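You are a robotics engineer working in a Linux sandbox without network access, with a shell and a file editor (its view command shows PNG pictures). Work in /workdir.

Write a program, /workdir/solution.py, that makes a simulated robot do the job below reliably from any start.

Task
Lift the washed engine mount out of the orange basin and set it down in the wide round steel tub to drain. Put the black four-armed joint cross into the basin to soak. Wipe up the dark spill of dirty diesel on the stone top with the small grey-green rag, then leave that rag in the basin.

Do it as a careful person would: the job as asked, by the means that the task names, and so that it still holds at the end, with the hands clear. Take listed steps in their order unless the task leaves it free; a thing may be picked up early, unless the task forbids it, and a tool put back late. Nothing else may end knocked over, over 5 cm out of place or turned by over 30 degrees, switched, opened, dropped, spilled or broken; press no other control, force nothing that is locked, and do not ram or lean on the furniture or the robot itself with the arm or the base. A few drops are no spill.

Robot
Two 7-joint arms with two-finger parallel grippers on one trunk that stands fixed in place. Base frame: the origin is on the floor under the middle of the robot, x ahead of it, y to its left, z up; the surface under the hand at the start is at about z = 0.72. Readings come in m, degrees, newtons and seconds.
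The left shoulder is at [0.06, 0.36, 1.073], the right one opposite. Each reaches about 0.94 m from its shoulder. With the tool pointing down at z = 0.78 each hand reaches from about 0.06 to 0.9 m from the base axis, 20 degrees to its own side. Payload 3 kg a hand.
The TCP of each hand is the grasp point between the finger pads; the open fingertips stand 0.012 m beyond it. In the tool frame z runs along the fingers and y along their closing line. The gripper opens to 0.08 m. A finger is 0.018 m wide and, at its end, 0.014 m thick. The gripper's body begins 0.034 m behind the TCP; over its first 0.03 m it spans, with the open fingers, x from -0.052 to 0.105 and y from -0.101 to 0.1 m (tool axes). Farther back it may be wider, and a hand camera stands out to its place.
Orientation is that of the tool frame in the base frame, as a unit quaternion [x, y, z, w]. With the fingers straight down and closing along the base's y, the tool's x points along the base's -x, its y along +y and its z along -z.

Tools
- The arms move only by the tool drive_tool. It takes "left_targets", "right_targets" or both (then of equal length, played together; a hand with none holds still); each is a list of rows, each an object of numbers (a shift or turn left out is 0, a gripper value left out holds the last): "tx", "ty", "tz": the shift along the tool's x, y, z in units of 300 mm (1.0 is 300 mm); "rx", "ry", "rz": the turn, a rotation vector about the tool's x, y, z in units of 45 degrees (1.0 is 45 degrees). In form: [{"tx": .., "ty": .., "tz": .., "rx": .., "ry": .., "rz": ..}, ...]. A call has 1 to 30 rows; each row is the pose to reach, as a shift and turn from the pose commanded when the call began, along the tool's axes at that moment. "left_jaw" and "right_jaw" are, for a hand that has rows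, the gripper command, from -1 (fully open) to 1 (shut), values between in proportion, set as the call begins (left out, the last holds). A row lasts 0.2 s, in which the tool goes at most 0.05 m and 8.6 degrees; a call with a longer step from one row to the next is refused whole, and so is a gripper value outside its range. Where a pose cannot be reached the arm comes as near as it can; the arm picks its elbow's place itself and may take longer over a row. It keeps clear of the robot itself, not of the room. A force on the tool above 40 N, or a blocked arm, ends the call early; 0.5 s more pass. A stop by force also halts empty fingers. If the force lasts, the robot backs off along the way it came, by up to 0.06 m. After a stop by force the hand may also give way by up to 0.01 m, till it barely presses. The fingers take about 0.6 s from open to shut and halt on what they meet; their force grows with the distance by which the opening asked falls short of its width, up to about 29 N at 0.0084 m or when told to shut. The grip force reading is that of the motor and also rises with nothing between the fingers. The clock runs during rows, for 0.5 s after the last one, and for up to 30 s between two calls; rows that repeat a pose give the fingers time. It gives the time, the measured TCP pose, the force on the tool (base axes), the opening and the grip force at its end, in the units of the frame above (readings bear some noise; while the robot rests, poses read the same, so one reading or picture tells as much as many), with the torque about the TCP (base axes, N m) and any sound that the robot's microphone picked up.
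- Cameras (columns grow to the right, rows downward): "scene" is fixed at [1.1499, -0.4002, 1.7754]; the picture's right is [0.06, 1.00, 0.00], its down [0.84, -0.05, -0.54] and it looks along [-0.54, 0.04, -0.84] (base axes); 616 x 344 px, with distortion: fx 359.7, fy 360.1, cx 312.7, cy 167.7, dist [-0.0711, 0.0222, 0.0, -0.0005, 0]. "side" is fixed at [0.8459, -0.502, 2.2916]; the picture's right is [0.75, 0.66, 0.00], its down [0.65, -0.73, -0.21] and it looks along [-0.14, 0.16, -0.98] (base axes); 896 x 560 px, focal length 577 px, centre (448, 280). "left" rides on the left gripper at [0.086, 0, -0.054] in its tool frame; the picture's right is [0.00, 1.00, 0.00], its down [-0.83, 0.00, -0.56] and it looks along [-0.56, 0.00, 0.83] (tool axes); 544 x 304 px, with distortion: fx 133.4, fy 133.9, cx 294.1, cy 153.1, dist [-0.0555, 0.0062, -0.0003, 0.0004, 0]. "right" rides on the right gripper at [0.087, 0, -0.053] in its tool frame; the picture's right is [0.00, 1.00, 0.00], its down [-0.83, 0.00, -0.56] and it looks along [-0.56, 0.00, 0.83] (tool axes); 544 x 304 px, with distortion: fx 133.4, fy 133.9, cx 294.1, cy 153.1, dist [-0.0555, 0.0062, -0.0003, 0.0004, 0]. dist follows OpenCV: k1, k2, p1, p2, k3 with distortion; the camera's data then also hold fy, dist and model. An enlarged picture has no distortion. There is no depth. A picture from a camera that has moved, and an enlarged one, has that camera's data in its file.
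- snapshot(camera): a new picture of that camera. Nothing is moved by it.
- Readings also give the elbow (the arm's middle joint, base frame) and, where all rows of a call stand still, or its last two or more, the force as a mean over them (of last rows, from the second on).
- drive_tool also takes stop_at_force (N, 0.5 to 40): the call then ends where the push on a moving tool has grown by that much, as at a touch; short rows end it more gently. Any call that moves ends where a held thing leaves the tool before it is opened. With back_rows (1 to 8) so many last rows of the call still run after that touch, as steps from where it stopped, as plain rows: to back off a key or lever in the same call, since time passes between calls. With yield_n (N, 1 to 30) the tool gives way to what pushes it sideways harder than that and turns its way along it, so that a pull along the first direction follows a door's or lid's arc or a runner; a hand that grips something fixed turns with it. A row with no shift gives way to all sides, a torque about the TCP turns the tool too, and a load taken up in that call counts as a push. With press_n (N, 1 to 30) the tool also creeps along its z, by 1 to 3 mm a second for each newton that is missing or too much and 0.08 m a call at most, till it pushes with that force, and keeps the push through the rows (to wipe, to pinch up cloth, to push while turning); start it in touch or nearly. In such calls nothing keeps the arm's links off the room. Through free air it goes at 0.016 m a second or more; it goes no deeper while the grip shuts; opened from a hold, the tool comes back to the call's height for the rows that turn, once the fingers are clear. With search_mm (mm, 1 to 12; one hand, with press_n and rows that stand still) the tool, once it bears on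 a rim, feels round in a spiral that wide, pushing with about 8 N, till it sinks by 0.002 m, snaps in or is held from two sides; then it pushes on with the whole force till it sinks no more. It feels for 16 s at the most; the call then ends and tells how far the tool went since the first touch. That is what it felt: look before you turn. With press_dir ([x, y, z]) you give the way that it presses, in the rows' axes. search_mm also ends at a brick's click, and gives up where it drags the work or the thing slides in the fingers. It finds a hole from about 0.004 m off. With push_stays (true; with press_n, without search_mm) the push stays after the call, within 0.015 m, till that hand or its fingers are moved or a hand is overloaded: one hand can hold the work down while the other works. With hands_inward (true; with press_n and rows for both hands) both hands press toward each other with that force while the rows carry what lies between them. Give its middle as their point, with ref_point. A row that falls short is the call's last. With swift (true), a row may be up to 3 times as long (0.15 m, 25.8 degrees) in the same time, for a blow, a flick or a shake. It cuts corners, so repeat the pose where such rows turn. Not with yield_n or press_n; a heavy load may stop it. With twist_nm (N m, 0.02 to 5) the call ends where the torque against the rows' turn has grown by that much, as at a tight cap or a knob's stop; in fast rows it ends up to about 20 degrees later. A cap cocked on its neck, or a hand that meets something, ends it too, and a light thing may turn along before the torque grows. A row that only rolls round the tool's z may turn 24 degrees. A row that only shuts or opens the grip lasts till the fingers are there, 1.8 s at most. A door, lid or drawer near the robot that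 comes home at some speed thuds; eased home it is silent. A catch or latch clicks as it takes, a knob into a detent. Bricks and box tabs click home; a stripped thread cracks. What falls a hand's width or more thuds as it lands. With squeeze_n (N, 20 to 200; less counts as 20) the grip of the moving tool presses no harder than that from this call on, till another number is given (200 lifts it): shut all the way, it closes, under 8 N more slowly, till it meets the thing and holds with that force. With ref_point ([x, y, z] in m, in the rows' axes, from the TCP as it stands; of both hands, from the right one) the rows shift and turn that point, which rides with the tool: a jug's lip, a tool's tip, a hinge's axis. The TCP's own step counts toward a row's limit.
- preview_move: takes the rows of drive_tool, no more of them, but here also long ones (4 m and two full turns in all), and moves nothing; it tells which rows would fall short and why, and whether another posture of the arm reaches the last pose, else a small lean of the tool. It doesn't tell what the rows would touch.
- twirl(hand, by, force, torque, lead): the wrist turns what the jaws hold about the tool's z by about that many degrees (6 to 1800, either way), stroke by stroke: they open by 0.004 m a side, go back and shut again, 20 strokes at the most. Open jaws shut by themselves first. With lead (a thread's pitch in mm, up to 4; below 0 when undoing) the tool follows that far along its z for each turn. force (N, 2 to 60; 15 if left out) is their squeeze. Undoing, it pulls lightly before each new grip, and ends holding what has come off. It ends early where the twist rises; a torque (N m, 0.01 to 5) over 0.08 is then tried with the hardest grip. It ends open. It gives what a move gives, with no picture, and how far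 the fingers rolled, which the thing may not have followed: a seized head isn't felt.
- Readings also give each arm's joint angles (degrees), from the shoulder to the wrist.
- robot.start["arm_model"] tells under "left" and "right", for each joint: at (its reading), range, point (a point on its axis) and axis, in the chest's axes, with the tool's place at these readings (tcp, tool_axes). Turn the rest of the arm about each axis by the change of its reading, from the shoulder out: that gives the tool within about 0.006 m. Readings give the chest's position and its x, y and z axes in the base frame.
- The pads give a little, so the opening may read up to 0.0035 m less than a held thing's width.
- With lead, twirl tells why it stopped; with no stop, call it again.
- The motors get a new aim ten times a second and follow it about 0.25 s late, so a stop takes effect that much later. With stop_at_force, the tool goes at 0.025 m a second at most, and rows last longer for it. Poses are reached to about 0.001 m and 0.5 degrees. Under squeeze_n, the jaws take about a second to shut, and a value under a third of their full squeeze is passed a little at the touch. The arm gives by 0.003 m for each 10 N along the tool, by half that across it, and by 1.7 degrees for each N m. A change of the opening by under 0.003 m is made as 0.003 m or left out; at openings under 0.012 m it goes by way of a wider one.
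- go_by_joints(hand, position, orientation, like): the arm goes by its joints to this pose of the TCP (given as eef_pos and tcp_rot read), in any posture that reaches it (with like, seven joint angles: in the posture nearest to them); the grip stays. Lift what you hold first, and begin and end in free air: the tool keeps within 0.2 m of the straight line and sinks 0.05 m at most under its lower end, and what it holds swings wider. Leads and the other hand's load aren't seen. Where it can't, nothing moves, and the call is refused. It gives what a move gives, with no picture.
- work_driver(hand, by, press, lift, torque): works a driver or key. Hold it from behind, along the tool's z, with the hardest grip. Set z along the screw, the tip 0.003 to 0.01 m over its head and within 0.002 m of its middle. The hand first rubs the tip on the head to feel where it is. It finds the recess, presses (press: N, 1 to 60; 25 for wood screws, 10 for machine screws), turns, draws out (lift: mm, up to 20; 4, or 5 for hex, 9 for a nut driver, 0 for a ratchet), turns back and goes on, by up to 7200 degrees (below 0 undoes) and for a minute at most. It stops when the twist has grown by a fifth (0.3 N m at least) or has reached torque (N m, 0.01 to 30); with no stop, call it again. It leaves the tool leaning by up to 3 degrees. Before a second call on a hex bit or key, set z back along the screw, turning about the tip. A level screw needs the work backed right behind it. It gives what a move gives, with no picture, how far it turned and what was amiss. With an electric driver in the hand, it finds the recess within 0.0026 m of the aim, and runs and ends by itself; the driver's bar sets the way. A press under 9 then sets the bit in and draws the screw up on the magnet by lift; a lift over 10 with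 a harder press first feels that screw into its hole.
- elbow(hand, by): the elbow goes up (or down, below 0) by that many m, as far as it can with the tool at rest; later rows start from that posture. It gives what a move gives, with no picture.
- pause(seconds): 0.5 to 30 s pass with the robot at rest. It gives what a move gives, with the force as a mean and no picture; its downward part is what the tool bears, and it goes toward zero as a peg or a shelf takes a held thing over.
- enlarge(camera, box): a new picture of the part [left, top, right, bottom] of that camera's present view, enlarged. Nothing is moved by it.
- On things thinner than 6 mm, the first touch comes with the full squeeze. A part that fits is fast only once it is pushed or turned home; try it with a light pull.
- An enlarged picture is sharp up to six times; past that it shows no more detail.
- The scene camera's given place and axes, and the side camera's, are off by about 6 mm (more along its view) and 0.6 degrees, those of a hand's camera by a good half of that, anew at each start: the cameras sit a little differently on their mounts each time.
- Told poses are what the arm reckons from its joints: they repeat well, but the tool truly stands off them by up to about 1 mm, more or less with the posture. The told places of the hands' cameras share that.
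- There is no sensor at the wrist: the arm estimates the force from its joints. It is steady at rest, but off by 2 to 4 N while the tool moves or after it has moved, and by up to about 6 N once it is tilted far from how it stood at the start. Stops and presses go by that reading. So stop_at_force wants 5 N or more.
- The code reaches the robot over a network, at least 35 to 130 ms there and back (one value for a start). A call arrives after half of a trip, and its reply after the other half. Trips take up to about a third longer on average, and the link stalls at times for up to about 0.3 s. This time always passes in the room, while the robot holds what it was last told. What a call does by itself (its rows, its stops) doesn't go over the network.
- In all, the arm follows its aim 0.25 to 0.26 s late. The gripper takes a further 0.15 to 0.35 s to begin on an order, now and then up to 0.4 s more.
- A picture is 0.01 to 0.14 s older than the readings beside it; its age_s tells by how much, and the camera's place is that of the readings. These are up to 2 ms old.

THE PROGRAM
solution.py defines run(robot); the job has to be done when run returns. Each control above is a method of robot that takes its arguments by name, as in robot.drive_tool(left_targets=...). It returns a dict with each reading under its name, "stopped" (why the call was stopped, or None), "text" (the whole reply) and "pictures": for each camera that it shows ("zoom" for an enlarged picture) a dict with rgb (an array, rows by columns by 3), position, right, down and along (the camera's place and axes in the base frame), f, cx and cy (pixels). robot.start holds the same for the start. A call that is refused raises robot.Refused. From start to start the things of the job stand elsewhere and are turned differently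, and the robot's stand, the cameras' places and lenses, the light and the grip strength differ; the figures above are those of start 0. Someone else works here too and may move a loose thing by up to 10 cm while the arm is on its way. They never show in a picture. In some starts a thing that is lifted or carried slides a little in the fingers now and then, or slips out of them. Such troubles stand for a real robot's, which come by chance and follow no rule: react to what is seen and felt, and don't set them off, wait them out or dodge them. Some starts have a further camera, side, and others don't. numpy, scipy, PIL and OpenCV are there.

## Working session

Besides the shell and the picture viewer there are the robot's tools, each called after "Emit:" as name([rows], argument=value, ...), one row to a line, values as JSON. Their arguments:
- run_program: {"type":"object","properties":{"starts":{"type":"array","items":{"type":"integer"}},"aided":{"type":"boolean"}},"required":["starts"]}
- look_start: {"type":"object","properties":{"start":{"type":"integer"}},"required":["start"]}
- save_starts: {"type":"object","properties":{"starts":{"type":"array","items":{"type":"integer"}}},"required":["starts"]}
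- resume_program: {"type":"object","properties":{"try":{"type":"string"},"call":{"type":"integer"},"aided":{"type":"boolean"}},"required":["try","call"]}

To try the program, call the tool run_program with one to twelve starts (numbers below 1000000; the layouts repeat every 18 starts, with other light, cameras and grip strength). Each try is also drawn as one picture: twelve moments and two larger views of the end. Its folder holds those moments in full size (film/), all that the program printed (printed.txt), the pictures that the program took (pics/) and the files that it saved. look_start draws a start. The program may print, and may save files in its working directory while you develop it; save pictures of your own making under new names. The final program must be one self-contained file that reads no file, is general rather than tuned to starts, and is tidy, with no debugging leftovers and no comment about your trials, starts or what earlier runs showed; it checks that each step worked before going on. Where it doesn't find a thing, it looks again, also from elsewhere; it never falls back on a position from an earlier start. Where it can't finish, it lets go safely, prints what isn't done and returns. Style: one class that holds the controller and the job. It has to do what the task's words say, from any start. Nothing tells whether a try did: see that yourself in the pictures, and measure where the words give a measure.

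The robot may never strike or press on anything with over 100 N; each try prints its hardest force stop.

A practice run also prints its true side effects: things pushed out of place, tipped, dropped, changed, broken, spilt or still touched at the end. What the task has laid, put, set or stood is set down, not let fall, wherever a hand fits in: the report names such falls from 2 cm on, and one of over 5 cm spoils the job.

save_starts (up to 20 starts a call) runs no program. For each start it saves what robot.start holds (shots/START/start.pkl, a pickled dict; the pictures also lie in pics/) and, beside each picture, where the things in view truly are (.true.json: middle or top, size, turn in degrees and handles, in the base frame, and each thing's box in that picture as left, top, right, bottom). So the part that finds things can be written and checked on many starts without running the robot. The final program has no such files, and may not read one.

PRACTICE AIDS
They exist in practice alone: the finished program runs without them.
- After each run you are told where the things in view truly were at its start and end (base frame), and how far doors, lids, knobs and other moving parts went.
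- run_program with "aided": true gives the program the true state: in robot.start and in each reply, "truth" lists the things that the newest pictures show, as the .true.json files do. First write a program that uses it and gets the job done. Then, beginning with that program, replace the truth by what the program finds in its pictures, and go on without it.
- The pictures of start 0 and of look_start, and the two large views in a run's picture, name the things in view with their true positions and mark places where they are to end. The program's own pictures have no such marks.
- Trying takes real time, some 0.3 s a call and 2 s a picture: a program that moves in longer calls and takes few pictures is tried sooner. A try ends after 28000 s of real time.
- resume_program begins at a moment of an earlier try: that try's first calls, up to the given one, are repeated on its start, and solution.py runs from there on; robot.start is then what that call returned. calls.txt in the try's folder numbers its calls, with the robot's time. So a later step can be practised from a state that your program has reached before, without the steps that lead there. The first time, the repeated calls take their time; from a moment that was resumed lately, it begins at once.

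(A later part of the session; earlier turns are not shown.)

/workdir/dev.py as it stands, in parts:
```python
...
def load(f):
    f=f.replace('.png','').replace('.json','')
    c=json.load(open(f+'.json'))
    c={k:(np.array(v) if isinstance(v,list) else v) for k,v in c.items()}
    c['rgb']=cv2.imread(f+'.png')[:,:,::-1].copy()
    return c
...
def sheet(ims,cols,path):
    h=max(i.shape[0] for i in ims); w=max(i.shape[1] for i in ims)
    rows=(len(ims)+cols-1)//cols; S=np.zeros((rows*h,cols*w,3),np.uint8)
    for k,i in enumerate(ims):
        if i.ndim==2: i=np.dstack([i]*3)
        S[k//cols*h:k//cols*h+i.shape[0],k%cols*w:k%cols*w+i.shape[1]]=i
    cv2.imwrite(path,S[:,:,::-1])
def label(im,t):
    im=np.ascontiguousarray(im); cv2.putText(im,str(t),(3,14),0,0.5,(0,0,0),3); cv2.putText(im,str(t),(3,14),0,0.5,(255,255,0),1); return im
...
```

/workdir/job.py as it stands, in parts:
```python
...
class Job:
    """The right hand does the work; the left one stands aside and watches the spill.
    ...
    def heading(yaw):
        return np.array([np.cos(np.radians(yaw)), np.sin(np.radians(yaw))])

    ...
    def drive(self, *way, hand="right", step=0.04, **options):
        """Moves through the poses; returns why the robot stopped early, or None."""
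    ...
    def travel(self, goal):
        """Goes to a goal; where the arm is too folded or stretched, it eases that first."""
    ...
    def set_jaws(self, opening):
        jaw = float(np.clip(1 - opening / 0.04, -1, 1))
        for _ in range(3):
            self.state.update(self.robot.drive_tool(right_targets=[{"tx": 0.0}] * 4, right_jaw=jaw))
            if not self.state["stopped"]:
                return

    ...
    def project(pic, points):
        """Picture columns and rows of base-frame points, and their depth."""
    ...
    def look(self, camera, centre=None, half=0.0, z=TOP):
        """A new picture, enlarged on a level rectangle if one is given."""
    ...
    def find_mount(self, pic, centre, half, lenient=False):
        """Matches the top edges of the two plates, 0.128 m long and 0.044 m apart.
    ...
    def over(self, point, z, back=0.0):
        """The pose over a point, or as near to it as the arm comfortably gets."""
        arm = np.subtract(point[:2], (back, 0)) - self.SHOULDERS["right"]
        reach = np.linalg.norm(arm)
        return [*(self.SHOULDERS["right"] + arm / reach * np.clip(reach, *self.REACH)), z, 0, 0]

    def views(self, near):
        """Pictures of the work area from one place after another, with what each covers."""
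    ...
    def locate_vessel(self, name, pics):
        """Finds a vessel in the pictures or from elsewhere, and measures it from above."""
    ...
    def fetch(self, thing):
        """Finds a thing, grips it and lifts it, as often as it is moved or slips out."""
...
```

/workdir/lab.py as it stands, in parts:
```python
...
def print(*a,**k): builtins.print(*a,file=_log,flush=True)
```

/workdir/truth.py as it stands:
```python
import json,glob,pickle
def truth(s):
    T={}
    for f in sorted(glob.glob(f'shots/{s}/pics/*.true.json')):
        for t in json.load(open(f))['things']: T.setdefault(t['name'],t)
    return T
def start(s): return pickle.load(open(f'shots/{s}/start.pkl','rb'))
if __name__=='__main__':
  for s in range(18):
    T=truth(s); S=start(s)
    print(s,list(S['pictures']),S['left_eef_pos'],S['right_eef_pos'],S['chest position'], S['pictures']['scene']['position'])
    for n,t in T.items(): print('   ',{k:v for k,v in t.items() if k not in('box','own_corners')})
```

```bash
cd /workdir; cat harness.py | head -80; cat mkh.sh; cat tail.py; cat runs/034_start4011/calls.txt | sed -n 14,32p; cat runs/034_start4011/printed.txt
```

```text
def run(robot):
    pics = {}
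    for cam in ("scene", "left", "right"):
        r = robot.snapshot(camera=cam); pics[cam] = r["pictures"][cam]
    robot.start = {**robot.start, **r, "pictures": pics}
    job = Job(robot)
    job.vessels = {"basin": np.array(BASIN), "tub": np.array(TUB)}
    job.first_seen["cross"] = np.array([*FIRST, 0])
    job.places["cross"] = np.array(START)
    job.vacated = np.array([0.047, 0.003, 120])
    def truth():
        t = (robot.snapshot(camera="right").get("truth") or [])
        return [(np.round(x.get("centre", x.get("middle"))[:2], 3).tolist(), x.get("turn", x.get("yaw"))) for x in t if "cross" in x["name"] or "basin" in x["name"]]
    def put_home(spot, yaw):
        g = job.picked_at
        rest = np.array([*HOME, g[2], g[3] + job.wrap(yaw - spot[2], 90), 0])
        job.carry(job.upright(rest, 0.96))
        rest[4] = g[4]
        assert job.clearance([job.at_height(rest, 0.8), rest])[1:].min() > 0.01, rest
        job.carry(job.at_height(rest, 0.80))
        if job.held and job.lower(rest):
            job.release()
        job.set_jaws(0.08)
    def plant(target):
        spot = job.locate("cross")
        target = np.array(target, float)
        job.travel(job.over(target, 0.98))
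        plan = job.plan_grip("cross", target)
        if plan is None:
            print("no plan for", target); return
        g = plan[2]
        way = job.approach("cross", spot[:2] + g[:2] - target[:2], g[3], g[4])
        up = np.array([0, 0, 0.003, 0, 0])
        via = plan[3] if len(plan) > 3 else g + 0.3 * (way[2] - g)
        room = job.clearance([*way, via, g])[1:-1].min()
        if room < 0.002:
            print("harness has no room", target, room); return
        job.travel(way[0]); job.drive(way[1]); job.set_jaws(0.05 if len(plan) > 3 else 0.08); job.close_on("cross", way[2])
        stop = job.drive(job.pose() + up, via + up, g + up, g, step=0.006, stop_at_force=10)
        job.set_jaws(0.08)
        job.travel(job.over(target, 0.98))
        job.places["cross"] = target
        print("planted", target, "slide" if len(plan) > 3 else "body", np.round(g, 3), stop and stop[:60], truth())
    for k, target in enumerate(TARGETS):
        try:
            if target is not None:
                plant(target)
            t0 = job.state["time"]
            spot = job.fetch("cross")
            print("  fetched", np.round(job.picked_at, 3), job.state["right_opening"], round(job.state["time"] - t0), "s", truth())
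            if k + 1 < len(TARGETS):
                put_home(spot, TARGETS[k + 1][2])
        except RuntimeError as e:
            print("  FAILED", e, truth()); job.set_jaws(0.08); break
    if job.held: print(job.deliver("cross", "basin", [job.free_spot(-0.012)], 0.741))
    job.withdraw()
cat job.py tail.py > solution.py; echo "$1" >> solution.py; cat harness.py >> solution.py


# ---- development tracing (not part of the final program)
import builtins as _b, time as _t, functools as _f, traceback as _tb
_log = open('log.txt', 'w')
def _fmt(x):
    if isinstance(x, dict): return '<pic %s>' % x.get('camera') if 'rgb' in x else '{..}'
    if isinstance(x, np.ndarray): return np.array2string(x, precision=3, suppress_small=True, separator=',').replace(' ', '') if x.size < 8 else '<%s>' % (x.shape,)
    if isinstance(x, (list, tuple)): return '[' + ','.join(_fmt(i) for i in x[:3]) + (',..' if len(x) > 3 and not np.isscalar(x[0]) else ''.join(',' + _fmt(i) for i in x[3:6])) + ']'
    if isinstance(x, (float, np.floating)): return '%.3f' % x
    return str(x)[:90]
_depth = [0]
def _w(s): _b.print('  ' * _depth[0] + s, file=_log, flush=True)
def _trace(name, enter=False, state=False, args=True):
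    raw = Job.__dict__[name]; static = isinstance(raw, staticmethod); fn = raw.__func__ if static else raw
    def g(*a, **k):
        shown = (' '.join(_fmt(i) for i in (a if static else a[1:])) + ' ' + ' '.join(f'{n}={_fmt(v)}' for n, v in k.items())) if args else ''
        if enter: _w(f'> {name} {shown}'); _depth[0] += 1
        try: r = fn(*a, **k)
        finally:
            if enter: _depth[0] -= 1
        s = ''
        if state:
            S = a[0].state; s = f" | t={S['time']:.1f} p={_fmt(a[0].pose())} F={S['right_wrist_force']} o={S['right_opening']} g={S['right_finger_force']}" + (' JAWSTOP passed its limit' if name == 'set_jaws' and S['stopped'] else '')
        _w(f"{'< ' if enter else ''}{name} {'' if enter else shown} -> {_fmt(r)}{s}")
        return r
    setattr(Job, name, staticmethod(g) if static else g)
for _n in ('move_mount', 'soak_cross', 'wipe_spill', 'leave_rag', 'fetch', 'deliver', 'rub', 'locate', 'locate_spill', 'withdraw'): _trace(_n, enter=True)
for _n in ('drive', 'set_jaws'): _trace(_n, state=True)
for _n in ('find_vessel', 'find_mount', 'find_cross', 'find_rag', 'find_spill', 'residue', 'still_held', 'vessel_moved', 'unobstructed'): _trace(_n)
for _n in ('best_match', 'choose', 'reachable'): _trace(_n, args=False)
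_run = run
def run(robot):
    job = Job(robot)
    try: job.work()
    except Exception: _w(_tb.format_exc()); _b.print(_tb.format_exc()[-600:])
    _w(f"END vessels={ {k: _fmt(v) for k, v in job.vessels.items()} } spill={ {k: _fmt(v) for k, v in job.spill_views.items()} } cpu={_t.process_time():.0f}")
    if 'spill' in job.places:
        pic = job.look('side' if 'side' in job.cameras else 'scene', job.places['spill'], 0.1)
        cv2.imwrite('spill_end.png', job.plan_view(pic, job.grid(job.places['spill'], 0.09, 0.0006), 0.72)[0][:, :, ::-1].astype(np.uint8))
14 15.8 s enlarge
15 16.2 s preview_move
16 17.0 s drive_tool
17 18.4 s drive_tool
18 18.4 s enlarge
19 24.7 s drive_tool
20 25.9 s drive_tool
21 27.7 s drive_tool
22 30.5 s drive_tool
23 32.6 s drive_tool
24 35.0 s drive_tool
25 35.1 s enlarge
26 36.0 s preview_move
27 39.2 s drive_tool
28 39.3 s enlarge
29 39.7 s preview_move
30 39.8 s preview_move
31 40.6 s drive_tool
32 41.9 s drive_tool
Stopped, as the mount could not be picked up. Not done: set the engine mount down in the tub; put the joint cross into the basin; wipe up the spill; leave the rag in the basin.
```

```bash
cd /workdir; ls shots | head -50 | tr '\n' ' '; python - <<'E'
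import json,glob
f=sorted(glob.glob('shots/0/**/*.true.json',recursive=True))[0]
for t in json.load(open(f)):
    print(t)
E
cat t8.py | head -40; cat dev.py | head -60
```

```text
0 1 10 1000 11 12 13 14 15 16 17 18 19 2 20 21 22 23 24 25 26 27 28 29 3 30 31 32 33 34 35 4 5 500001 6 7 8 9 time_s
things
from dev import *
from truth import *
import job, types, time, sys
class R: pass
def mk(s):
    r=R(); r.start=start(s); J=job.Job(r); T=truth(s)
    J.vessels={'basin':np.array(T['wash basin']['centre'][:2]),'tub':np.array(T['catch tub']['centre'][:2])}
    return J,T
last=[0]
bm=job.Job.best_match
def bm2(*a):
    r=bm(*a); last[0]=r[0]; return r
job.Job.best_match=staticmethod(bm2)
if __name__=='__main__':
  for s in list(range(36)):
    J,T=mk(s); o=[]
    for n in J.VESSELS:
        c=J.find_vessel(n,[J.cameras[k] for k in('scene','left','right')],*J.AREA,0.004); o.append('%s %.2f e%s'%(n,last[0],None if c is None else round(1000*J.apart(c,J.vessels[n]))))
    print(s,o)
import json,cv2,numpy as np,glob
def load(f):
    f=f.replace('.png','').replace('.json','')
    c=json.load(open(f+'.json'))
    c={k:(np.array(v) if isinstance(v,list) else v) for k,v in c.items()}
    c['rgb']=cv2.imread(f+'.png')[:,:,::-1].copy()
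    return c
def proj(c,P):
    d=np.asarray(P,float)-c['position']; z=d@c['along']; zz=np.maximum(z,1e-3); x=d@c['right']/zz; y=d@c['down']/zz
    if 'dist' in c:
        k1,k2,p1,p2,k3=c['dist']; r=np.minimum(x*x+y*y,9); s=1+k1*r+k2*r*r+k3*r**3
        x,y=x*s+2*p1*x*y+p2*(r+2*x*x), y*s+p1*(r+2*y*y)+2*p2*x*y
    return np.stack([c['cx']+c['f']*x, c['cy']+c.get('fy',c['f'])*y],-1)
def ortho(c,ctr,z,half,res,yaw=0):
    # rows: +x down, cols: +y right
    n=int(round(half/res)); a=np.arange(-n,n+1)*res
    U,V=np.meshgrid(a,a,indexing='ij'); cs,sn=np.cos(np.radians(yaw)),np.sin(np.radians(yaw))
    P=np.stack([ctr[0]+cs*U-sn*V,ctr[1]+sn*U+cs*V,np.full_like(U,z)],-1)
    uv=proj(c,P).astype(np.float32)
    return cv2.remap(c['rgb'],uv[...,0]-.5,uv[...,1]-.5,cv2.INTER_LINEAR)
def grid(im,res,step=0.01):
    im=im.copy(); n=im.shape[0]//2; s=step/res
    for k in range(-int(n/s),int(n/s)+1):
        i=int(round(n+k*s)); col=(255,255,0) if k==0 else ((0,255,255) if k%5==0 else (0,255,0))
        im[i,::4]=col; im[::4,i]=col
    return im
def sheet(ims,cols,path):
    h=max(i.shape[0] for i in ims); w=max(i.shape[1] for i in ims)
    rows=(len(ims)+cols-1)//cols; S=np.zeros((rows*h,cols*w,3),np.uint8)
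    for k,i in enumerate(ims):
        if i.ndim==2: i=np.dstack([i]*3)
        S[k//cols*h:k//cols*h+i.shape[0],k%cols*w:k%cols*w+i.shape[1]]=i
    cv2.imwrite(path,S[:,:,::-1])
def label(im,t):
    im=np.ascontiguousarray(im); cv2.putText(im,str(t),(3,14),0,0.5,(0,0,0),3); cv2.putText(im,str(t),(3,14),0,0.5,(255,255,0),1); return im
import os
def dataset(pat='runs/01[01]_start*'):
    out=[]
    for d in sorted(glob.glob(pat)):
        zs=sorted(glob.glob(d+'/z*.json')); ps=sorted(glob.glob(d+'/pics/*zoom.png'))
        for z,p in zip(zs,ps):
            m=json.load(open(z)); m['file']=p; m['run']=d[5:]; m['T']={t['name']:t for t in m['truth'] or []}; m['k']=int(z[-7:-5]); out.append(m)
    return out
```

View /workdir/runs/034_start4011/pics/046_zoom.png

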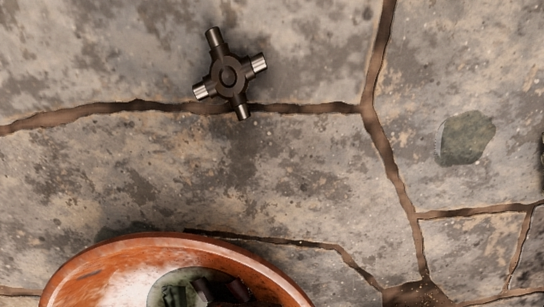

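```bash
cd /workdir; python - <<'E'
import json,glob
f=sorted(glob.glob('shots/0/**/*.true.json',recursive=True))[0]
for t in json.load(open(f))['things']:
    if 'mount' in t['name'] or 'basin' in t['name']: print(t)
E
cat > h_views.py <<'E'

def run(robot):
    import pickle
    pics = {}
    for cam in ("scene", "left", "right"):
        r = robot.snapshot(camera=cam); pics[cam] = r["pictures"][cam]
    robot.start = {**robot.start, **r, "pictures": pics}
    job = Job(robot)
    job.vessels = {"basin": np.array([0.704, -0.466]), "tub": np.array([0.828, -0.076])}
    print([t for t in r.get("truth", []) if "mount" in t["name"]])
    out = []
    for pose in [(0.736, -0.467, 1.035, 0, 0), (0.56, -0.40, 1.0, 0, -20), (0.71, -0.40, 1.035, -82, 0), (0.71, -0.50, 1.0, -82, 0), (0.71, -0.50, 1.0, 98, 0), (0.71, -0.40, 1.035, 98, 0), (0.72, -0.55, 0.98, 98, 30)]:
        job.travel(np.array(pose, float))
        out.append(job.look("right", np.array([0.71, -0.40]), 0.14, 0.82))
    out.append(job.look("scene", np.array([0.71, -0.40]), 0.14, 0.82))
    pickle.dump(out, open("views.pkl", "wb"))
E
cat job.py tail.py h_views.py > solution.py
```

```text
{'name': 'engine mount', 'centre': [0.738, -0.517, 0.793], 'size': [0.128, 0.138, 0.084], 'yaw': 120.0, 'tilt': 90, 'foot_top_z': [0.724, 0.862], 'box': [119, 158, 175, 202]}
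{'name': 'wash basin', 'centre': [0.691, -0.52, 0.789], 'size': [0.445, 0.445, 0.138], 'yaw': -90.0, 'tilt': 0, 'foot_top_z': [0.72, 0.858], 'box': [31, 107, 204, 223]}
```

Emit:
resume_program(try="034_start4011", call=23, aided=true)

```text
start 4011: the program ran to its end; ended at 50 s after 18 calls; force stops 0; side effects: spilled 21 ml or g; something was spilt; picture: runs/035_start4011/film.png
truly, at the start (base frame, m): engine mount middle [0.748, -0.467, 0.793], turned 120.0 degrees; catch tub middle [0.831, -0.08, 0.76], turned -90.0 degrees; universal joint cross middle [0.328, -0.387, 0.733], turned 111.0 degrees; wash basin middle [0.701, -0.47, 0.789], turned -90.0 degrees; small rag middle [0.422, 0.075, 0.729], its own corners [[0.389, 0.035, 0.72], [0.391, 0.035, 0.72], [0.39, 0.034, 0.723], [0.39, 0.038, 0.728]], 23% lying open; emery paper middle [0.638, -0.443, 0.734], its own corners [[0.631, -0.472, 0.724], [0.669, -0.44, 0.724], [0.644, -0.413, 0.724], [0.606, -0.446, 0.73]], 84% lying open; stud nut middle [0.741, -0.43, 0.832], turned 120.0 degrees
truly, at the end (base frame, m): engine mount middle [0.71, -0.401, 0.79], turned 98.0 degrees; catch tub middle [0.831, -0.08, 0.76], turned -90.0 degrees; universal joint cross middle [0.328, -0.387, 0.733], turned 111.0 degrees; wash basin middle [0.703, -0.469, 0.789], turned -88.0 degrees; small rag middle [0.422, 0.075, 0.729], its own corners [[0.389, 0.035, 0.72], [0.391, 0.035, 0.72], [0.39, 0.034, 0.723], [0.39, 0.038, 0.728]], 23% lying open; stud nut middle [0.719, -0.38, 0.839], turned 98.0 degrees; wash rag middle [0.669, -0.523, 0.725], its own corners [[0.64, -0.496, 0.724], [0.703, -0.503, 0.724], [0.699, -0.523, 0.724], [0.637, -0.52, 0.724]], 70% lying open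; stud nut middle [0.715, -0.349, 0.774], turned 98.0 degrees; emery paper middle [0.643, -0.401, 0.738], its own corners [[0.627, -0.423, 0.724], [0.672, -0.4, 0.724], [0.655, -0.372, 0.735], [0.612, -0.396, 0.738]], 76% lying open; pebble middle [0.955, -0.666, 0.724], turned -71.0 degrees; pebble middle [0.95, -0.727, 0.725], turned 53.0 degrees
[{'name': 'engine mount', 'centre': [0.71, -0.401, 0.79], 'size': [0.128, 0.138, 0.084], 'yaw': 98.0, 'tilt': 90, 'foot_top_z': [0.702, 0.878]}]
```

```bash
cd /workdir; cat > tm.py <<'E'
import pickle
from dev import *
V=pickle.load(open('runs/035_start4011/views.pkl','rb'))
sheet([label(cv2.resize(v['rgb'],(400,228),interpolation=cv2.INTER_AREA),k) for k,v in enumerate(V)],4,'v/a.png')
E
python tm.py; python - <<'E'
import re,glob
import numpy as np
A={'wide':[],'near':[],'len':[]}
for f in sorted(glob.glob('/workdir/runs/0[23]*/log.txt')):
    L=open(f).read().split('\n')
    for a,b in zip(L,L[1:]):
        if 'find_mount' in b and 'best_match' in a:
            s=float(re.search(r'\[(-?[\d.]+)',a).group(1))
            k='len' if 'lenient' in b else 'near' if ' 0.030 ' in b or ' 0.060 ' in b else 'wide'
            A[k].append((s,f.split('/')[3]))
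for k,v in A.items():
    v.sort(); print(k,len(v),[(s,r[2:].replace('_start','/')) for s,r in v if '4011' not in r][:12], np.median([s for s,_ in v]))
E
```

```text
wide 79 [(0.481, '2/128'), (0.484, '0/103'), (0.507, '0/104'), (0.525, '0/109'), (0.534, '1/119'), (0.538, '4/4003'), (0.539, '0/101'), (0.545, '1/102'), (0.552, '0/2016'), (0.571, '0/102'), (0.58, '0/110'), (0.591, '4/4004')] 0.629
near 109 [(0.66, '1/115'), (0.696, '4/4012'), (0.698, '0/106'), (0.7, '0/103'), (0.7, '4/4006'), (0.703, '2/124'), (0.719, '2/129'), (0.719, '0/3003'), (0.723, '2/123'), (0.729, '4/4003'), (0.729, '4/4009'), (0.73, '0/2016')] 0.806
len 58 [(0.506, '4/4003'), (0.509, '1/119'), (0.526, '0/104'), (0.543, '0/101'), (0.564, '0/109'), (0.566, '2/128'), (0.574, '4/4003'), (0.592, '0/2016'), (0.601, '0/102'), (0.61, '4/4008'), (0.616, '1/102'), (0.619, '4/4006')] 0.739
```

View /workdir/v/a.png

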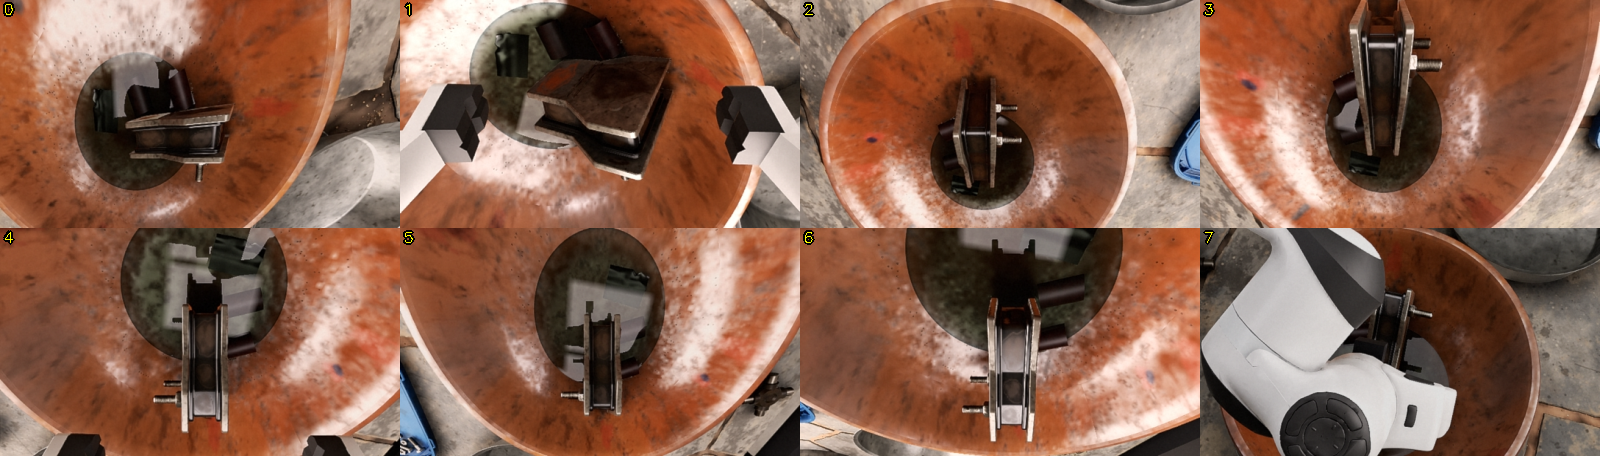

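```bash
cd /workdir; cat > tm.py <<'E'
import pickle,job
from dev import *
V=pickle.load(open('runs/035_start4011/views.pkl','rb'))
def side(pic,c,yaw,off):
    a=np.arange(-0.12,0.12,0.0005); z=np.arange(0.90,0.70,-0.0005)
    A,Z=np.meshgrid(a,z); h=job.Job.heading(yaw); n=job.Job.heading(yaw+90)
    P=np.dstack([c[0]+A*h[0]+off*n[0],c[1]+A*h[1]+off*n[1],Z])
    u,v,_=job.Job.project(pic,P)
    im=cv2.remap(pic['rgb'],np.float32(u-.5),np.float32(v-.5),cv2.INTER_LINEAR)
    im=np.uint8(255*(im/255.)**0.6)
    im[::40,::4]=(0,255,0); im[::4,::40]=(0,255,0)
    return im
c=np.array([0.71,-0.401])+0.017*job.Job.heading(188)
print(c)
ims=[side(V[1],c,98,0.025),side(V[0],c,98,0.025)]
p=load('runs/034_start4011/pics/009_right'); c0=np.array([0.748,-0.467])+0.017*job.Job.heading(210); print(c0)
ims.append(side(load('runs/034_start4011/pics/007_right'),c0,120,0.025))
sheet(ims,3,'v/a.png')
E
python tm.py
```

```text
[ 0.69316544 -0.40336594]
[ 0.73327757 -0.4755    ]
```

View /workdir/v/a.png

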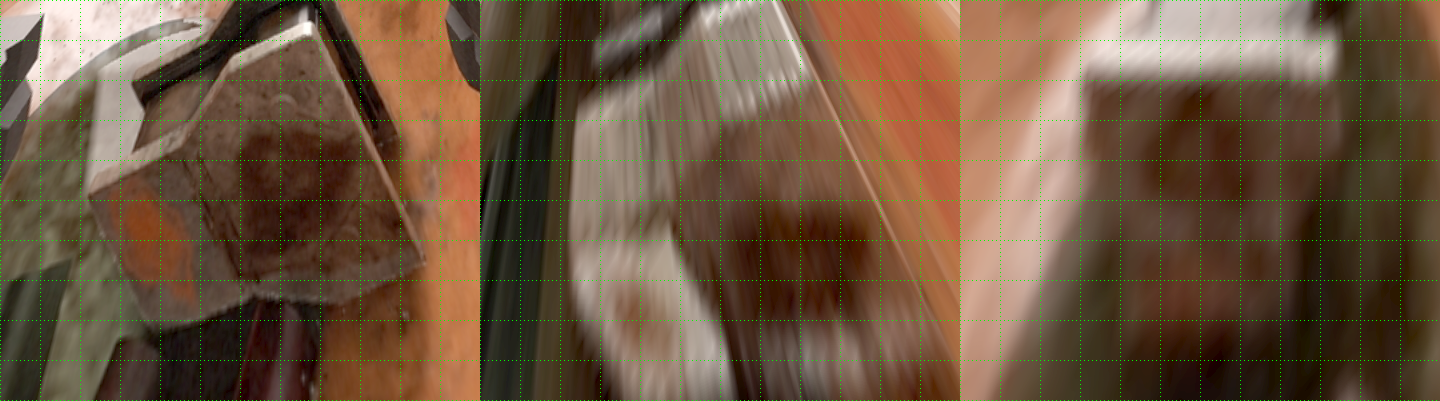

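```bash
cd /workdir; cat > h_drop.py <<'E'

def run(robot):
    import pickle
    job = Job(robot)
    rng = np.random.default_rng(int(abs(robot.start["right_eef_pos"][0] * 1e4 + robot.start["left_eef_pos"][1] * 1e8)))
    pics = [job.cameras[camera] for camera in ("scene", "left", "right")]
    job.drive(job.LEFT_LOOKOUTS[0], hand="left")
    for name in job.VESSELS:
        job.locate_vessel(name, pics)
    h = rng.uniform(0.07, 0.16)
    job.THINGS["mount"]["carry"] = 0.835 + h
    job.places["mount"] = job.vessels["basin"]
    spot = job.fetch("mount")
    job.set_jaws(0.06); job.held = None
    robot.pause(seconds=1.5)
    job.set_jaws(0.08)
    job.travel(job.over(spot, 1.035))
    pic = job.look("right", job.vessels["basin"], 0.195, 0.862)
    r = robot.snapshot(camera="right")
    print("h", round(h, 3), [(t["tilt"], t["foot_top_z"]) for t in r.get("truth", []) if "mount" in t["name"]], job.find_mount(pic, job.vessels["basin"], 0.12))
E
cat job.py tail.py h_drop.py > solution.py
```

```text
(no output)
```

Emit:
run_program(starts=[0,1,2,3,4,5,6,7,8,9,10,11], aided=true)

```text
start 0: the program ran to its end; ended at 42 s after 25 calls; force stops 0; side effects: engine mount was let fall 5 cm into its place; picture: runs/036_start0/film.png
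truly, at the start (base frame, m): engine mount middle [0.738, -0.517, 0.793], turned 120.0 degrees; catch tub middle [0.688, -0.05, 0.76], turned 4.0 degrees; universal joint cross middle [0.352, -0.368, 0.733], turned 163.0 degrees; wash basin middle [0.691, -0.52, 0.789], turned -90.0 degrees; small rag middle [0.472, 0.025, 0.729], its own corners [[0.439, -0.015, 0.72], [0.441, -0.015, 0.72], [0.44, -0.016, 0.723], [0.44, -0.012, 0.728]], 23% lying open
truly, at the end (base frame, m): engine mount middle [0.738, -0.515, 0.793], turned 120.0 degrees; catch tub middle [0.688, -0.05, 0.76], turned 4.0 degrees; universal joint cross middle [0.352, -0.368, 0.733], turned 163.0 degrees; wash basin middle [0.691, -0.52, 0.789], turned -90.0 degrees; small rag middle [0.472, 0.025, 0.729], its own corners [[0.439, -0.015, 0.72], [0.441, -0.015, 0.72], [0.44, -0.016, 0.723], [0.44, -0.012, 0.728]], 23% lying open; stud nut middle [0.73, -0.477, 0.832], turned 120.0 degrees; stud nut middle [0.766, -0.54, 0.832], turned 120.0 degrees; emery paper middle [0.63, -0.493, 0.734], its own corners [[0.623, -0.522, 0.724], [0.66, -0.489, 0.724], [0.635, -0.463, 0.724], [0.598, -0.496, 0.729]], 82% lying open; wash rag middle [0.65, -0.611, 0.733], its own corners [[0.621, -0.639, 0.75], [0.683, -0.64, 0.74], [0.68, -0.581, 0.724], [0.618, -0.58, 0.729]], 98% lying open
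h 0.072 [(90, [0.724, 0.862])] [  0.72   -0.518 120.   ]

start 1: the program ran to its end; ended at 42 s after 25 calls; force stops 0; side effects: engine mount was dropped, not set down; engine mount was let fall 13 cm into its place; picture: runs/036_start1/film.png
truly, at the start (base frame, m): engine mount middle [0.617, -0.685, 0.793], turned 120.0 degrees; catch tub middle [0.716, -0.238, 0.76], turned 82.0 degrees; universal joint cross middle [0.428, -0.315, 0.733], turned 40.0 degrees; wash basin middle [0.57, -0.688, 0.789], turned -90.0 degrees; small rag middle [0.422, -0.025, 0.729], its own corners [[0.389, -0.065, 0.72], [0.391, -0.065, 0.72], [0.39, -0.066, 0.723], [0.39, -0.062, 0.728]], 23% lying open; mount bracket middle [0.55, 0.079, 0.745], turned -90.0 degrees
truly, at the end (base frame, m): engine mount middle [0.616, -0.679, 0.793], turned 119.0 degrees; catch tub middle [0.716, -0.238, 0.76], turned 82.0 degrees; universal joint cross middle [0.428, -0.315, 0.733], turned 40.0 degrees; wash basin middle [0.57, -0.688, 0.789], turned -90.0 degrees; small rag middle [0.422, -0.025, 0.729], its own corners [[0.389, -0.065, 0.72], [0.391, -0.065, 0.72], [0.39, -0.066, 0.723], [0.39, -0.062, 0.728]], 23% lying open; stud nut middle [0.609, -0.642, 0.832], turned 119.0 degrees; stud nut middle [0.644, -0.705, 0.832], turned 119.0 degrees; emery paper middle [0.509, -0.661, 0.734], its own corners [[0.502, -0.69, 0.724], [0.54, -0.657, 0.724], [0.514, -0.631, 0.724], [0.477, -0.664, 0.729]], 83% lying open; wash rag middle [0.529, -0.779, 0.733], its own corners [[0.5, -0.807, 0.75], [0.561, -0.809, 0.741], [0.559, -0.749, 0.724], [0.497, -0.748, 0.729]], 96% lying open
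h 0.151 [(90, [0.724, 0.862])] [  0.598  -0.684 120.   ]

start 2: the program ran to its end; ended at 43 s after 25 calls; force stops 0; side effects: engine mount was dropped, not set down; engine mount was let fall 10 cm into its place; picture: runs/036_start2/film.png
truly, at the start (base frame, m): engine mount middle [0.667, -0.631, 0.793], turned 120.0 degrees; catch tub middle [0.675, -0.213, 0.76], turned -2.0 degrees; universal joint cross middle [0.451, -0.314, 0.733], turned 0.0 degrees; wash basin middle [0.62, -0.634, 0.789], turned -90.0 degrees; small rag middle [0.472, 0.025, 0.729], its own corners [[0.439, -0.015, 0.72], [0.441, -0.015, 0.72], [0.44, -0.016, 0.723], [0.44, -0.012, 0.728]], 23% lying open; mount bracket middle [0.6, 0.132, 0.745], turned -90.0 degrees
truly, at the end (base frame, m): engine mount middle [0.668, -0.628, 0.793], turned 118.0 degrees; catch tub middle [0.675, -0.213, 0.76], turned -2.0 degrees; universal joint cross middle [0.451, -0.314, 0.733], turned 0.0 degrees; wash basin middle [0.62, -0.634, 0.789], turned -90.0 degrees; small rag middle [0.472, 0.025, 0.729], its own corners [[0.439, -0.015, 0.72], [0.441, -0.015, 0.72], [0.44, -0.016, 0.723], [0.44, -0.012, 0.728]], 23% lying open; stud nut middle [0.662, -0.591, 0.832], turned 118.0 degrees; stud nut middle [0.696, -0.654, 0.832], turned 118.0 degrees; emery paper middle [0.56, -0.607, 0.734], its own corners [[0.552, -0.636, 0.724], [0.59, -0.604, 0.724], [0.566, -0.578, 0.724], [0.528, -0.61, 0.729]], 82% lying open; wash rag middle [0.579, -0.725, 0.733], its own corners [[0.55, -0.753, 0.75], [0.611, -0.754, 0.74], [0.609, -0.695, 0.724], [0.547, -0.693, 0.729]], 98% lying open
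h 0.137 [(90, [0.724, 0.862])] [  0.651  -0.635 120.   ]

start 3: the program ran to its end; ended at 40 s after 25 calls; force stops 0; side effects: spilled 5 ml or g; engine mount was dropped, not set down; something was spilt; engine mount was let fall 11 cm into its place; picture: runs/036_start3/film.png
truly, at the start (base frame, m): engine mount middle [0.617, -0.657, 0.793], turned 120.0 degrees; catch tub middle [0.7, -0.27, 0.76], turned -90.0 degrees; universal joint cross middle [0.388, -0.344, 0.733], turned 155.0 degrees; wash basin middle [0.57, -0.66, 0.789], turned -90.0 degrees; small rag middle [0.422, 0.025, 0.729], its own corners [[0.389, -0.015, 0.72], [0.391, -0.015, 0.72], [0.39, -0.016, 0.723], [0.39, -0.012, 0.728]], 23% lying open; stud nut middle [0.61, -0.62, 0.832], turned 120.0 degrees; emery paper middle [0.507, -0.632, 0.734], its own corners [[0.501, -0.662, 0.724], [0.538, -0.629, 0.724], [0.512, -0.603, 0.724], [0.475, -0.636, 0.73]], 85% lying open; mount bracket middle [0.55, 0.106, 0.745], turned -90.0 degrees; stud nut middle [0.646, -0.682, 0.832], turned 120.0 degrees
truly, at the end (base frame, m): engine mount middle [0.62, -0.656, 0.793], turned 119.0 degrees; catch tub middle [0.7, -0.27, 0.76], turned -90.0 degrees; universal joint cross middle [0.388, -0.344, 0.733], turned 155.0 degrees; wash basin middle [0.57, -0.66, 0.789], turned -90.0 degrees; small rag middle [0.422, 0.025, 0.729], its own corners [[0.389, -0.015, 0.72], [0.391, -0.015, 0.72], [0.39, -0.016, 0.723], [0.39, -0.012, 0.728]], 23% lying open; stud nut middle [0.614, -0.619, 0.832], turned 119.0 degrees; stud nut middle [0.649, -0.682, 0.832], turned 119.0 degrees; emery paper middle [0.507, -0.632, 0.734], its own corners [[0.503, -0.662,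 0.724], [0.537, -0.625, 0.724], [0.509, -0.602, 0.724], [0.476, -0.639, 0.73]], 83% lying open; wash rag middle [0.529, -0.75, 0.733], its own corners [[0.5, -0.778, 0.75], [0.561, -0.78, 0.74], [0.559, -0.72, 0.724], [0.498, -0.719, 0.729]], 98% lying open
h 0.132 [(90, [0.724, 0.862])] [  0.604  -0.661 120.   ]

start 4: the program ran to its end; ended at 44 s after 25 calls; force stops 0; side effects: engine mount was dropped, not set down; engine mount was let fall 10 cm into its place; picture: runs/036_start4/film.png
truly, at the start (base frame, m): engine mount middle [0.717, -0.687, 0.793], turned 120.0 degrees; catch tub middle [0.732, -0.209, 0.76], turned -177.0 degrees; universal joint cross middle [0.396, -0.384, 0.733], turned 104.0 degrees; wash basin middle [0.67, -0.69, 0.789], turned -90.0 degrees; small rag middle [0.522, 0.025, 0.729], its own corners [[0.489, -0.015, 0.72], [0.491, -0.015, 0.72], [0.49, -0.016, 0.723], [0.49, -0.012, 0.728]], 23% lying open
truly, at the end (base frame, m): engine mount middle [0.716, -0.684, 0.793], turned 119.0 degrees; catch tub middle [0.732, -0.209, 0.76], turned -177.0 degrees; universal joint cross middle [0.396, -0.384, 0.733], turned 104.0 degrees; wash basin middle [0.67, -0.69, 0.789], turned -90.0 degrees; small rag middle [0.522, 0.025, 0.729], its own corners [[0.489, -0.015, 0.72], [0.491, -0.015, 0.72], [0.49, -0.016, 0.723], [0.49, -0.012, 0.728]], 23% lying open; stud nut middle [0.71, -0.647, 0.832], turned 119.0 degrees; stud nut middle [0.744, -0.71, 0.832], turned 119.0 degrees; emery paper middle [0.606, -0.664, 0.734], its own corners [[0.602, -0.694, 0.725], [0.636, -0.658, 0.724], [0.609, -0.634, 0.724], [0.575, -0.67, 0.73]], 81% lying open; wash rag middle [0.629, -0.781, 0.733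], its own corners [[0.6, -0.809, 0.75], [0.662, -0.81, 0.74], [0.659, -0.751, 0.724], [0.598, -0.749, 0.729]], 96% lying open
h 0.132 [(90, [0.724, 0.862])] [  0.705  -0.691 120.   ]

start 5: the program ran to its end; ended at 88 s after 53 calls; force stops 0; side effects: spilled 41 ml or g; something was spilt; picture: runs/036_start5/film.png
truly, at the start (base frame, m): engine mount middle [0.617, -0.46, 0.793], turned 120.0 degrees; catch tub middle [0.704, -0.02, 0.76], turned 90.0 degrees; universal joint cross middle [0.34, -0.273, 0.733], turned -90.0 degrees; wash basin middle [0.57, -0.463, 0.789], turned -90.0 degrees; small rag middle [0.422, 0.025, 0.729], its own corners [[0.389, -0.015, 0.72], [0.391, -0.015, 0.72], [0.39, -0.016, 0.723], [0.39, -0.012, 0.728]], 23% lying open; stud nut middle [0.61, -0.423, 0.832], turned 120.0 degrees; emery paper middle [0.508, -0.436, 0.734], its own corners [[0.501, -0.465, 0.724], [0.538, -0.432, 0.724], [0.512, -0.406, 0.724], [0.475, -0.439, 0.73]], 83% lying open; stud nut middle [0.646, -0.485, 0.832], turned 120.0 degrees; wash rag middle [0.529, -0.554, 0.733], its own corners [[0.5, -0.582, 0.75], [0.561, -0.584, 0.741], [0.559, -0.524, 0.724], [0.497, -0.523, 0.729]], 96% lying open
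truly, at the end (base frame, m): engine mount middle [0.58, -0.451, 0.78], turned 129.0 degrees; catch tub middle [0.704, -0.02, 0.76], turned 90.0 degrees; universal joint cross middle [0.34, -0.273, 0.733], turned -90.0 degrees; wash basin middle [0.576, -0.473, 0.789], turned -90.0 degrees; small rag middle [0.422, 0.025, 0.729], its own corners [[0.389, -0.015, 0.72], [0.391, -0.015, 0.72], [0.39, -0.016, 0.723], [0.39, -0.012, 0.728]], 23% lying open; stud nut middle [0.607, -0.466, 0.825], turned 129.0 degrees; stud nut middle [0.619, -0.48, 0.755], turned 129.0 degrees; wash rag middle [0.536, -0.566, 0.734], its own corners [[0.507, -0.594, 0.751], [0.569, -0.595, 0.741], [0.566, -0.535, 0.724], [0.504, -0.536, 0.73]], 96% lying open; emery paper middle [0.54, -0.516, 0.73], its own corners [[0.518, -0.536, 0.724], [0.567, -0.528, 0.724], [0.562, -0.495, 0.724], [0.512, -0.504, 0.724]], 92% lying open; emery paper middle [0.518, -0.416, 0.734], its own corners [[0.493, -0.43, 0.729], [0.542, -0.431, 0.724], [0.541, -0.395, 0.725], [0.501, -0.424, 0.727]], 60% lying open; mount bracket middle [0.55, 0.303, 0.745], turned -90.0 degrees
h 0.096 [(90, [0.701, 0.859]), (0, [0.72, 0.77])] [  0.577  -0.48  132.   ]

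start 6: the program ran to its end; ended at 41 s after 25 calls; force stops 0; side effects: spilled 11 ml or g; engine mount was dropped, not set down; something was spilt; engine mount was let fall 12 cm into its place; picture: runs/036_start6/film.png
truly, at the start (base frame, m): engine mount middle [0.756, -0.617, 0.793], turned 120.0 degrees; catch tub middle [0.674, -0.148, 0.76], turned 90.0 degrees; universal joint cross middle [0.39, -0.54, 0.733], turned 111.0 degrees; wash basin middle [0.709, -0.62, 0.789], turned -90.0 degrees; small rag middle [0.422, -0.075, 0.729], its own corners [[0.389, -0.115, 0.72], [0.391, -0.115, 0.72], [0.39, -0.116, 0.723], [0.39, -0.112, 0.728]], 23% lying open; mount bracket middle [0.689, 0.147, 0.745], turned -90.0 degrees
truly, at the end (base frame, m): engine mount middle [0.721, -0.591, 0.78], turned 124.0 degrees; catch tub middle [0.674, -0.148, 0.76], turned 90.0 degrees; universal joint cross middle [0.39, -0.54, 0.733], turned 111.0 degrees; wash basin middle [0.709, -0.619, 0.789], turned -90.0 degrees; small rag middle [0.422, -0.075, 0.729], its own corners [[0.389, -0.115, 0.72], [0.391, -0.115, 0.72], [0.39, -0.116, 0.723], [0.39, -0.112, 0.728]], 23% lying open; stud nut middle [0.715, -0.56, 0.825], turned 124.0 degrees; stud nut middle [0.705, -0.545, 0.755], turned 124.0 degrees; emery paper middle [0.645, -0.599, 0.735], its own corners [[0.633, -0.626, 0.724], [0.675, -0.599, 0.724], [0.655, -0.571, 0.727], [0.613, -0.598, 0.73]], 80% lying open; wash rag middle [0.668, -0.673, 0.727], its own corners [[0.644, -0.648, 0.734], [0.7, -0.663, 0.725], [0.7, -0.668, 0.724], [0.638, -0.665, 0.724]], 51% lying open; pebble middle [0.954, -0.816, 0.724], turned -71.0 degrees; open spanner middle [0.558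, 0.666, 0.948], turned 178.0 degrees
h 0.147 [(90, [0.701, 0.859])] [  0.708  -0.606 120.   ]

start 7: the program ran to its end; ended at 60 s after 39 calls; force stops 1, the hardest at 40 N; side effects: spilled 38 ml or g; something was spilt; picture: runs/036_start7/film.png
truly, at the start (base frame, m): engine mount middle [0.717, -0.467, 0.793], turned 120.0 degrees; catch tub middle [0.8, -0.08, 0.76], turned -90.0 degrees; universal joint cross middle [0.301, -0.194, 0.733], turned -30.0 degrees; wash basin middle [0.67, -0.47, 0.789], turned -90.0 degrees; small rag middle [0.422, 0.075, 0.729], its own corners [[0.389, 0.035, 0.72], [0.391, 0.035, 0.72], [0.39, 0.034, 0.723], [0.39, 0.038, 0.728]], 23% lying open; emery paper middle [0.607, -0.442, 0.734], its own corners [[0.601, -0.472, 0.724], [0.638, -0.439, 0.724], [0.612, -0.413, 0.724], [0.575, -0.446, 0.73]], 82% lying open
truly, at the end (base frame, m): engine mount middle [0.674, -0.436, 0.78], turned 138.0 degrees; catch tub middle [0.8, -0.08, 0.76], turned -90.0 degrees; universal joint cross middle [0.301, -0.194, 0.733], turned -30.0 degrees; wash basin middle [0.67, -0.47, 0.789], turned -91.0 degrees; small rag middle [0.422, 0.075, 0.729], its own corners [[0.389, 0.035, 0.72], [0.391, 0.035, 0.72], [0.39, 0.034, 0.723], [0.39, 0.038, 0.728]], 23% lying open; stud nut middle [0.661, -0.408, 0.825], turned 138.0 degrees; emery paper middle [0.631, -0.444, 0.725], its own corners [[0.618, -0.476, 0.724], [0.664, -0.457, 0.724], [0.644, -0.411, 0.724], [0.598, -0.431, 0.724]], 100% lying open; wash rag middle [0.629, -0.56, 0.733], its own corners [[0.596, -0.585, 0.749], [0.637, -0.556, 0.729], [0.666, -0.538, 0.724], [0.605, -0.528, 0.725]], 81% lying open; pebble middle [0.955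, -0.666, 0.724], turned -71.0 degrees
h 0.108 [(90, [0.701, 0.859])] None

start 8: the program ran to its end; ended at 41 s after 25 calls; force stops 0; side effects: engine mount was dropped, not set down; engine mount was let fall 9 cm into its place; picture: runs/036_start8/film.png
truly, at the start (base frame, m): engine mount middle [0.753, -0.467, 0.793], turned 120.0 degrees; catch tub middle [0.731, -0.036, 0.76], turned 170.0 degrees; universal joint cross middle [0.354, -0.286, 0.733], turned 138.0 degrees; wash basin middle [0.706, -0.47, 0.789], turned -90.0 degrees; small rag middle [0.472, 0.075, 0.729], its own corners [[0.439, 0.035, 0.72], [0.441, 0.035, 0.72], [0.44, 0.034, 0.723], [0.44, 0.038, 0.728]], 23% lying open
truly, at the end (base frame, m): engine mount middle [0.759, -0.464, 0.793], turned 119.0 degrees; catch tub middle [0.731, -0.036, 0.76], turned 170.0 degrees; universal joint cross middle [0.354, -0.286, 0.733], turned 138.0 degrees; wash basin middle [0.706, -0.47, 0.789], turned -90.0 degrees; small rag middle [0.472, 0.075, 0.729], its own corners [[0.439, 0.035, 0.72], [0.441, 0.035, 0.72], [0.44, 0.034, 0.723], [0.44, 0.038, 0.728]], 23% lying open; stud nut middle [0.787, -0.49, 0.832], turned 119.0 degrees; stud nut middle [0.752, -0.427, 0.832], turned 119.0 degrees; emery paper middle [0.645, -0.442, 0.734], its own corners [[0.637, -0.471, 0.724], [0.676, -0.439, 0.724], [0.651, -0.413, 0.724], [0.613, -0.445, 0.729]], 80% lying open; wash rag middle [0.665, -0.561, 0.733], its own corners [[0.636, -0.589, 0.75], [0.698, -0.591, 0.74], [0.695, -0.531, 0.724], [0.633, -0.53, 0.729]], 97% lying open; pebble middle [1.005, -0.666, 0.724], turned -71.0 degrees
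h 0.103 [(90, [0.724, 0.862])] [  0.75   -0.466 120.   ]

start 9: the program ran to its end; ended at 39 s after 25 calls; force stops 0; side effects: spilled 224 ml or g; engine mount was dropped, not set down; something was spilt; picture: runs/036_start9/film.png
truly, at the start (base frame, m): engine mount middle [0.797, -0.617, 0.793], turned 120.0 degrees; catch tub middle [0.799, -0.189, 0.76], turned 98.0 degrees; universal joint cross middle [0.426, -0.53, 0.733], turned -139.0 degrees; wash basin middle [0.75, -0.62, 0.789], turned -90.0 degrees; small rag middle [0.522, -0.075, 0.729], its own corners [[0.489, -0.115, 0.72], [0.491, -0.115, 0.72], [0.49, -0.116, 0.723], [0.49, -0.112, 0.728]], 23% lying open
truly, at the end (base frame, m): engine mount middle [0.724, -0.633, 0.77], turned 126.0 degrees; catch tub middle [0.799, -0.189, 0.76], turned 98.0 degrees; universal joint cross middle [0.426, -0.53, 0.733], turned -139.0 degrees; wash basin middle [0.731, -0.628, 0.789], turned -91.0 degrees; small rag middle [0.522, -0.075, 0.729], its own corners [[0.489, -0.115, 0.72], [0.491, -0.115, 0.72], [0.49, -0.116, 0.723], [0.49, -0.112, 0.728]], 23% lying open; stud nut middle [0.672, -0.626, 0.784], turned 126.0 degrees; stud nut middle [0.714, -0.684, 0.784], turned 126.0 degrees; emery paper middle [0.676, -0.586, 0.729], its own corners [[0.668, -0.62, 0.724], [0.71, -0.593, 0.724], [0.684, -0.553, 0.724], [0.642, -0.579, 0.732]], 100% lying open; wash rag middle [0.698, -0.711, 0.73], its own corners [[0.688, -0.744, 0.743], [0.737, -0.721, 0.729], [0.721, -0.691, 0.724], [0.66, -0.69, 0.729]], 72% lying open; pebble middle [0.584, 0.571, 0.952], turned 42.0 degrees
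h 0.118 [(3, [0.724, 0.816])] None

start 10: the program ran to its end; ended at 41 s after 25 calls; force stops 0; side effects: engine mount was dropped, not set down; engine mount was let fall 14 cm into its place; picture: runs/036_start10/film.png
truly, at the start (base frame, m): engine mount middle [0.617, -0.656, 0.793], turned 120.0 degrees; catch tub middle [0.656, -0.25, 0.76], turned -85.0 degrees; universal joint cross middle [0.34, -0.469, 0.733], turned -90.0 degrees; wash basin middle [0.57, -0.659, 0.789], turned -90.0 degrees; small rag middle [0.422, 0.025, 0.729], its own corners [[0.389, -0.015, 0.72], [0.391, -0.015, 0.72], [0.39, -0.016, 0.723], [0.39, -0.012, 0.728]], 23% lying open; stud nut middle [0.61, -0.619, 0.832], turned 120.0 degrees; emery paper middle [0.507, -0.632, 0.734], its own corners [[0.501, -0.661, 0.724], [0.538, -0.628, 0.724], [0.512, -0.602, 0.724], [0.475, -0.636, 0.73]], 85% lying open; stud nut middle [0.646, -0.681, 0.832], turned 120.0 degrees; wash rag middle [0.529, -0.75, 0.733], its own corners [[0.5, -0.778, 0.75], [0.561, -0.78, 0.74], [0.559, -0.721, 0.724], [0.497, -0.719, 0.729]], 96% lying open
truly, at the end (base frame, m): engine mount middle [0.617, -0.664, 0.793], turned 121.0 degrees; catch tub middle [0.656, -0.25, 0.76], turned -85.0 degrees; universal joint cross middle [0.34, -0.469, 0.733], turned -90.0 degrees; wash basin middle [0.57, -0.659, 0.789], turned -90.0 degrees; small rag middle [0.422, 0.025, 0.729], its own corners [[0.389, -0.015, 0.72], [0.391, -0.015, 0.72], [0.39, -0.016, 0.723], [0.39, -0.012, 0.728]], 23% lying open; stud nut middle [0.609, -0.627, 0.832], turned 121.0 degrees; stud nut middle [0.646, -0.688, 0.832], turned 121.0 degrees; emery paper middle [0.507, -0.632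, 0.734], its own corners [[0.501, -0.661, 0.724], [0.538, -0.628, 0.724], [0.512, -0.602, 0.724], [0.475, -0.636, 0.73]], 85% lying open; wash rag middle [0.529, -0.75, 0.733], its own corners [[0.5, -0.778, 0.75], [0.562, -0.78, 0.74], [0.558, -0.72, 0.724], [0.497, -0.719, 0.729]], 98% lying open
h 0.156 [(90, [0.724, 0.862])] [  0.599  -0.671 123.   ]

start 11: the program ran to its end; ended at 36 s after 25 calls; force stops 0; side effects: spilled 6 ml or g; engine mount was dropped, not set down; something was spilt; engine mount was let fall 9 cm into its place; picture: runs/036_start11/film.png
truly, at the start (base frame, m): engine mount middle [0.617, -0.549, 0.793], turned 120.0 degrees; catch tub middle [0.7, -0.162, 0.76], turned -90.0 degrees; universal joint cross middle [0.364, -0.239, 0.733], turned -77.0 degrees; wash basin middle [0.57, -0.552, 0.789], turned -90.0 degrees; small rag middle [0.422, 0.025, 0.729], its own corners [[0.389, -0.015, 0.72], [0.391, -0.015, 0.72], [0.39, -0.016, 0.723], [0.39, -0.012, 0.728]], 23% lying open; stud nut middle [0.61, -0.512, 0.832], turned 120.0 degrees; mount bracket middle [0.55, 0.215, 0.745], turned -90.0 degrees
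truly, at the end (base frame, m): engine mount middle [0.618, -0.547, 0.793], turned 123.0 degrees; catch tub middle [0.7, -0.162, 0.76], turned -90.0 degrees; universal joint cross middle [0.364, -0.239, 0.733], turned -77.0 degrees; wash basin middle [0.57, -0.552, 0.789], turned -90.0 degrees; small rag middle [0.422, 0.025, 0.729], its own corners [[0.389, -0.015, 0.72], [0.391, -0.015, 0.72], [0.39, -0.016, 0.723], [0.39, -0.012, 0.728]], 23% lying open; stud nut middle [0.648, -0.57, 0.832], turned 123.0 degrees; stud nut middle [0.609, -0.51, 0.832], turned 123.0 degrees; emery paper middle [0.508, -0.525, 0.734], its own corners [[0.502, -0.554, 0.724], [0.538, -0.52, 0.724], [0.512, -0.495, 0.724], [0.476, -0.529, 0.73]], 81% lying open; wash rag middle [0.529, -0.643, 0.733], its own corners [[0.5, -0.671, 0.75], [0.562, -0.673, 0.74], [0.559, -0.613, 0.724], [0.497, -0.612, 0.729]], 98% lying open
h 0.119 [(90, [0.724, 0.862])] [  0.604  -0.552 123.   ]
```

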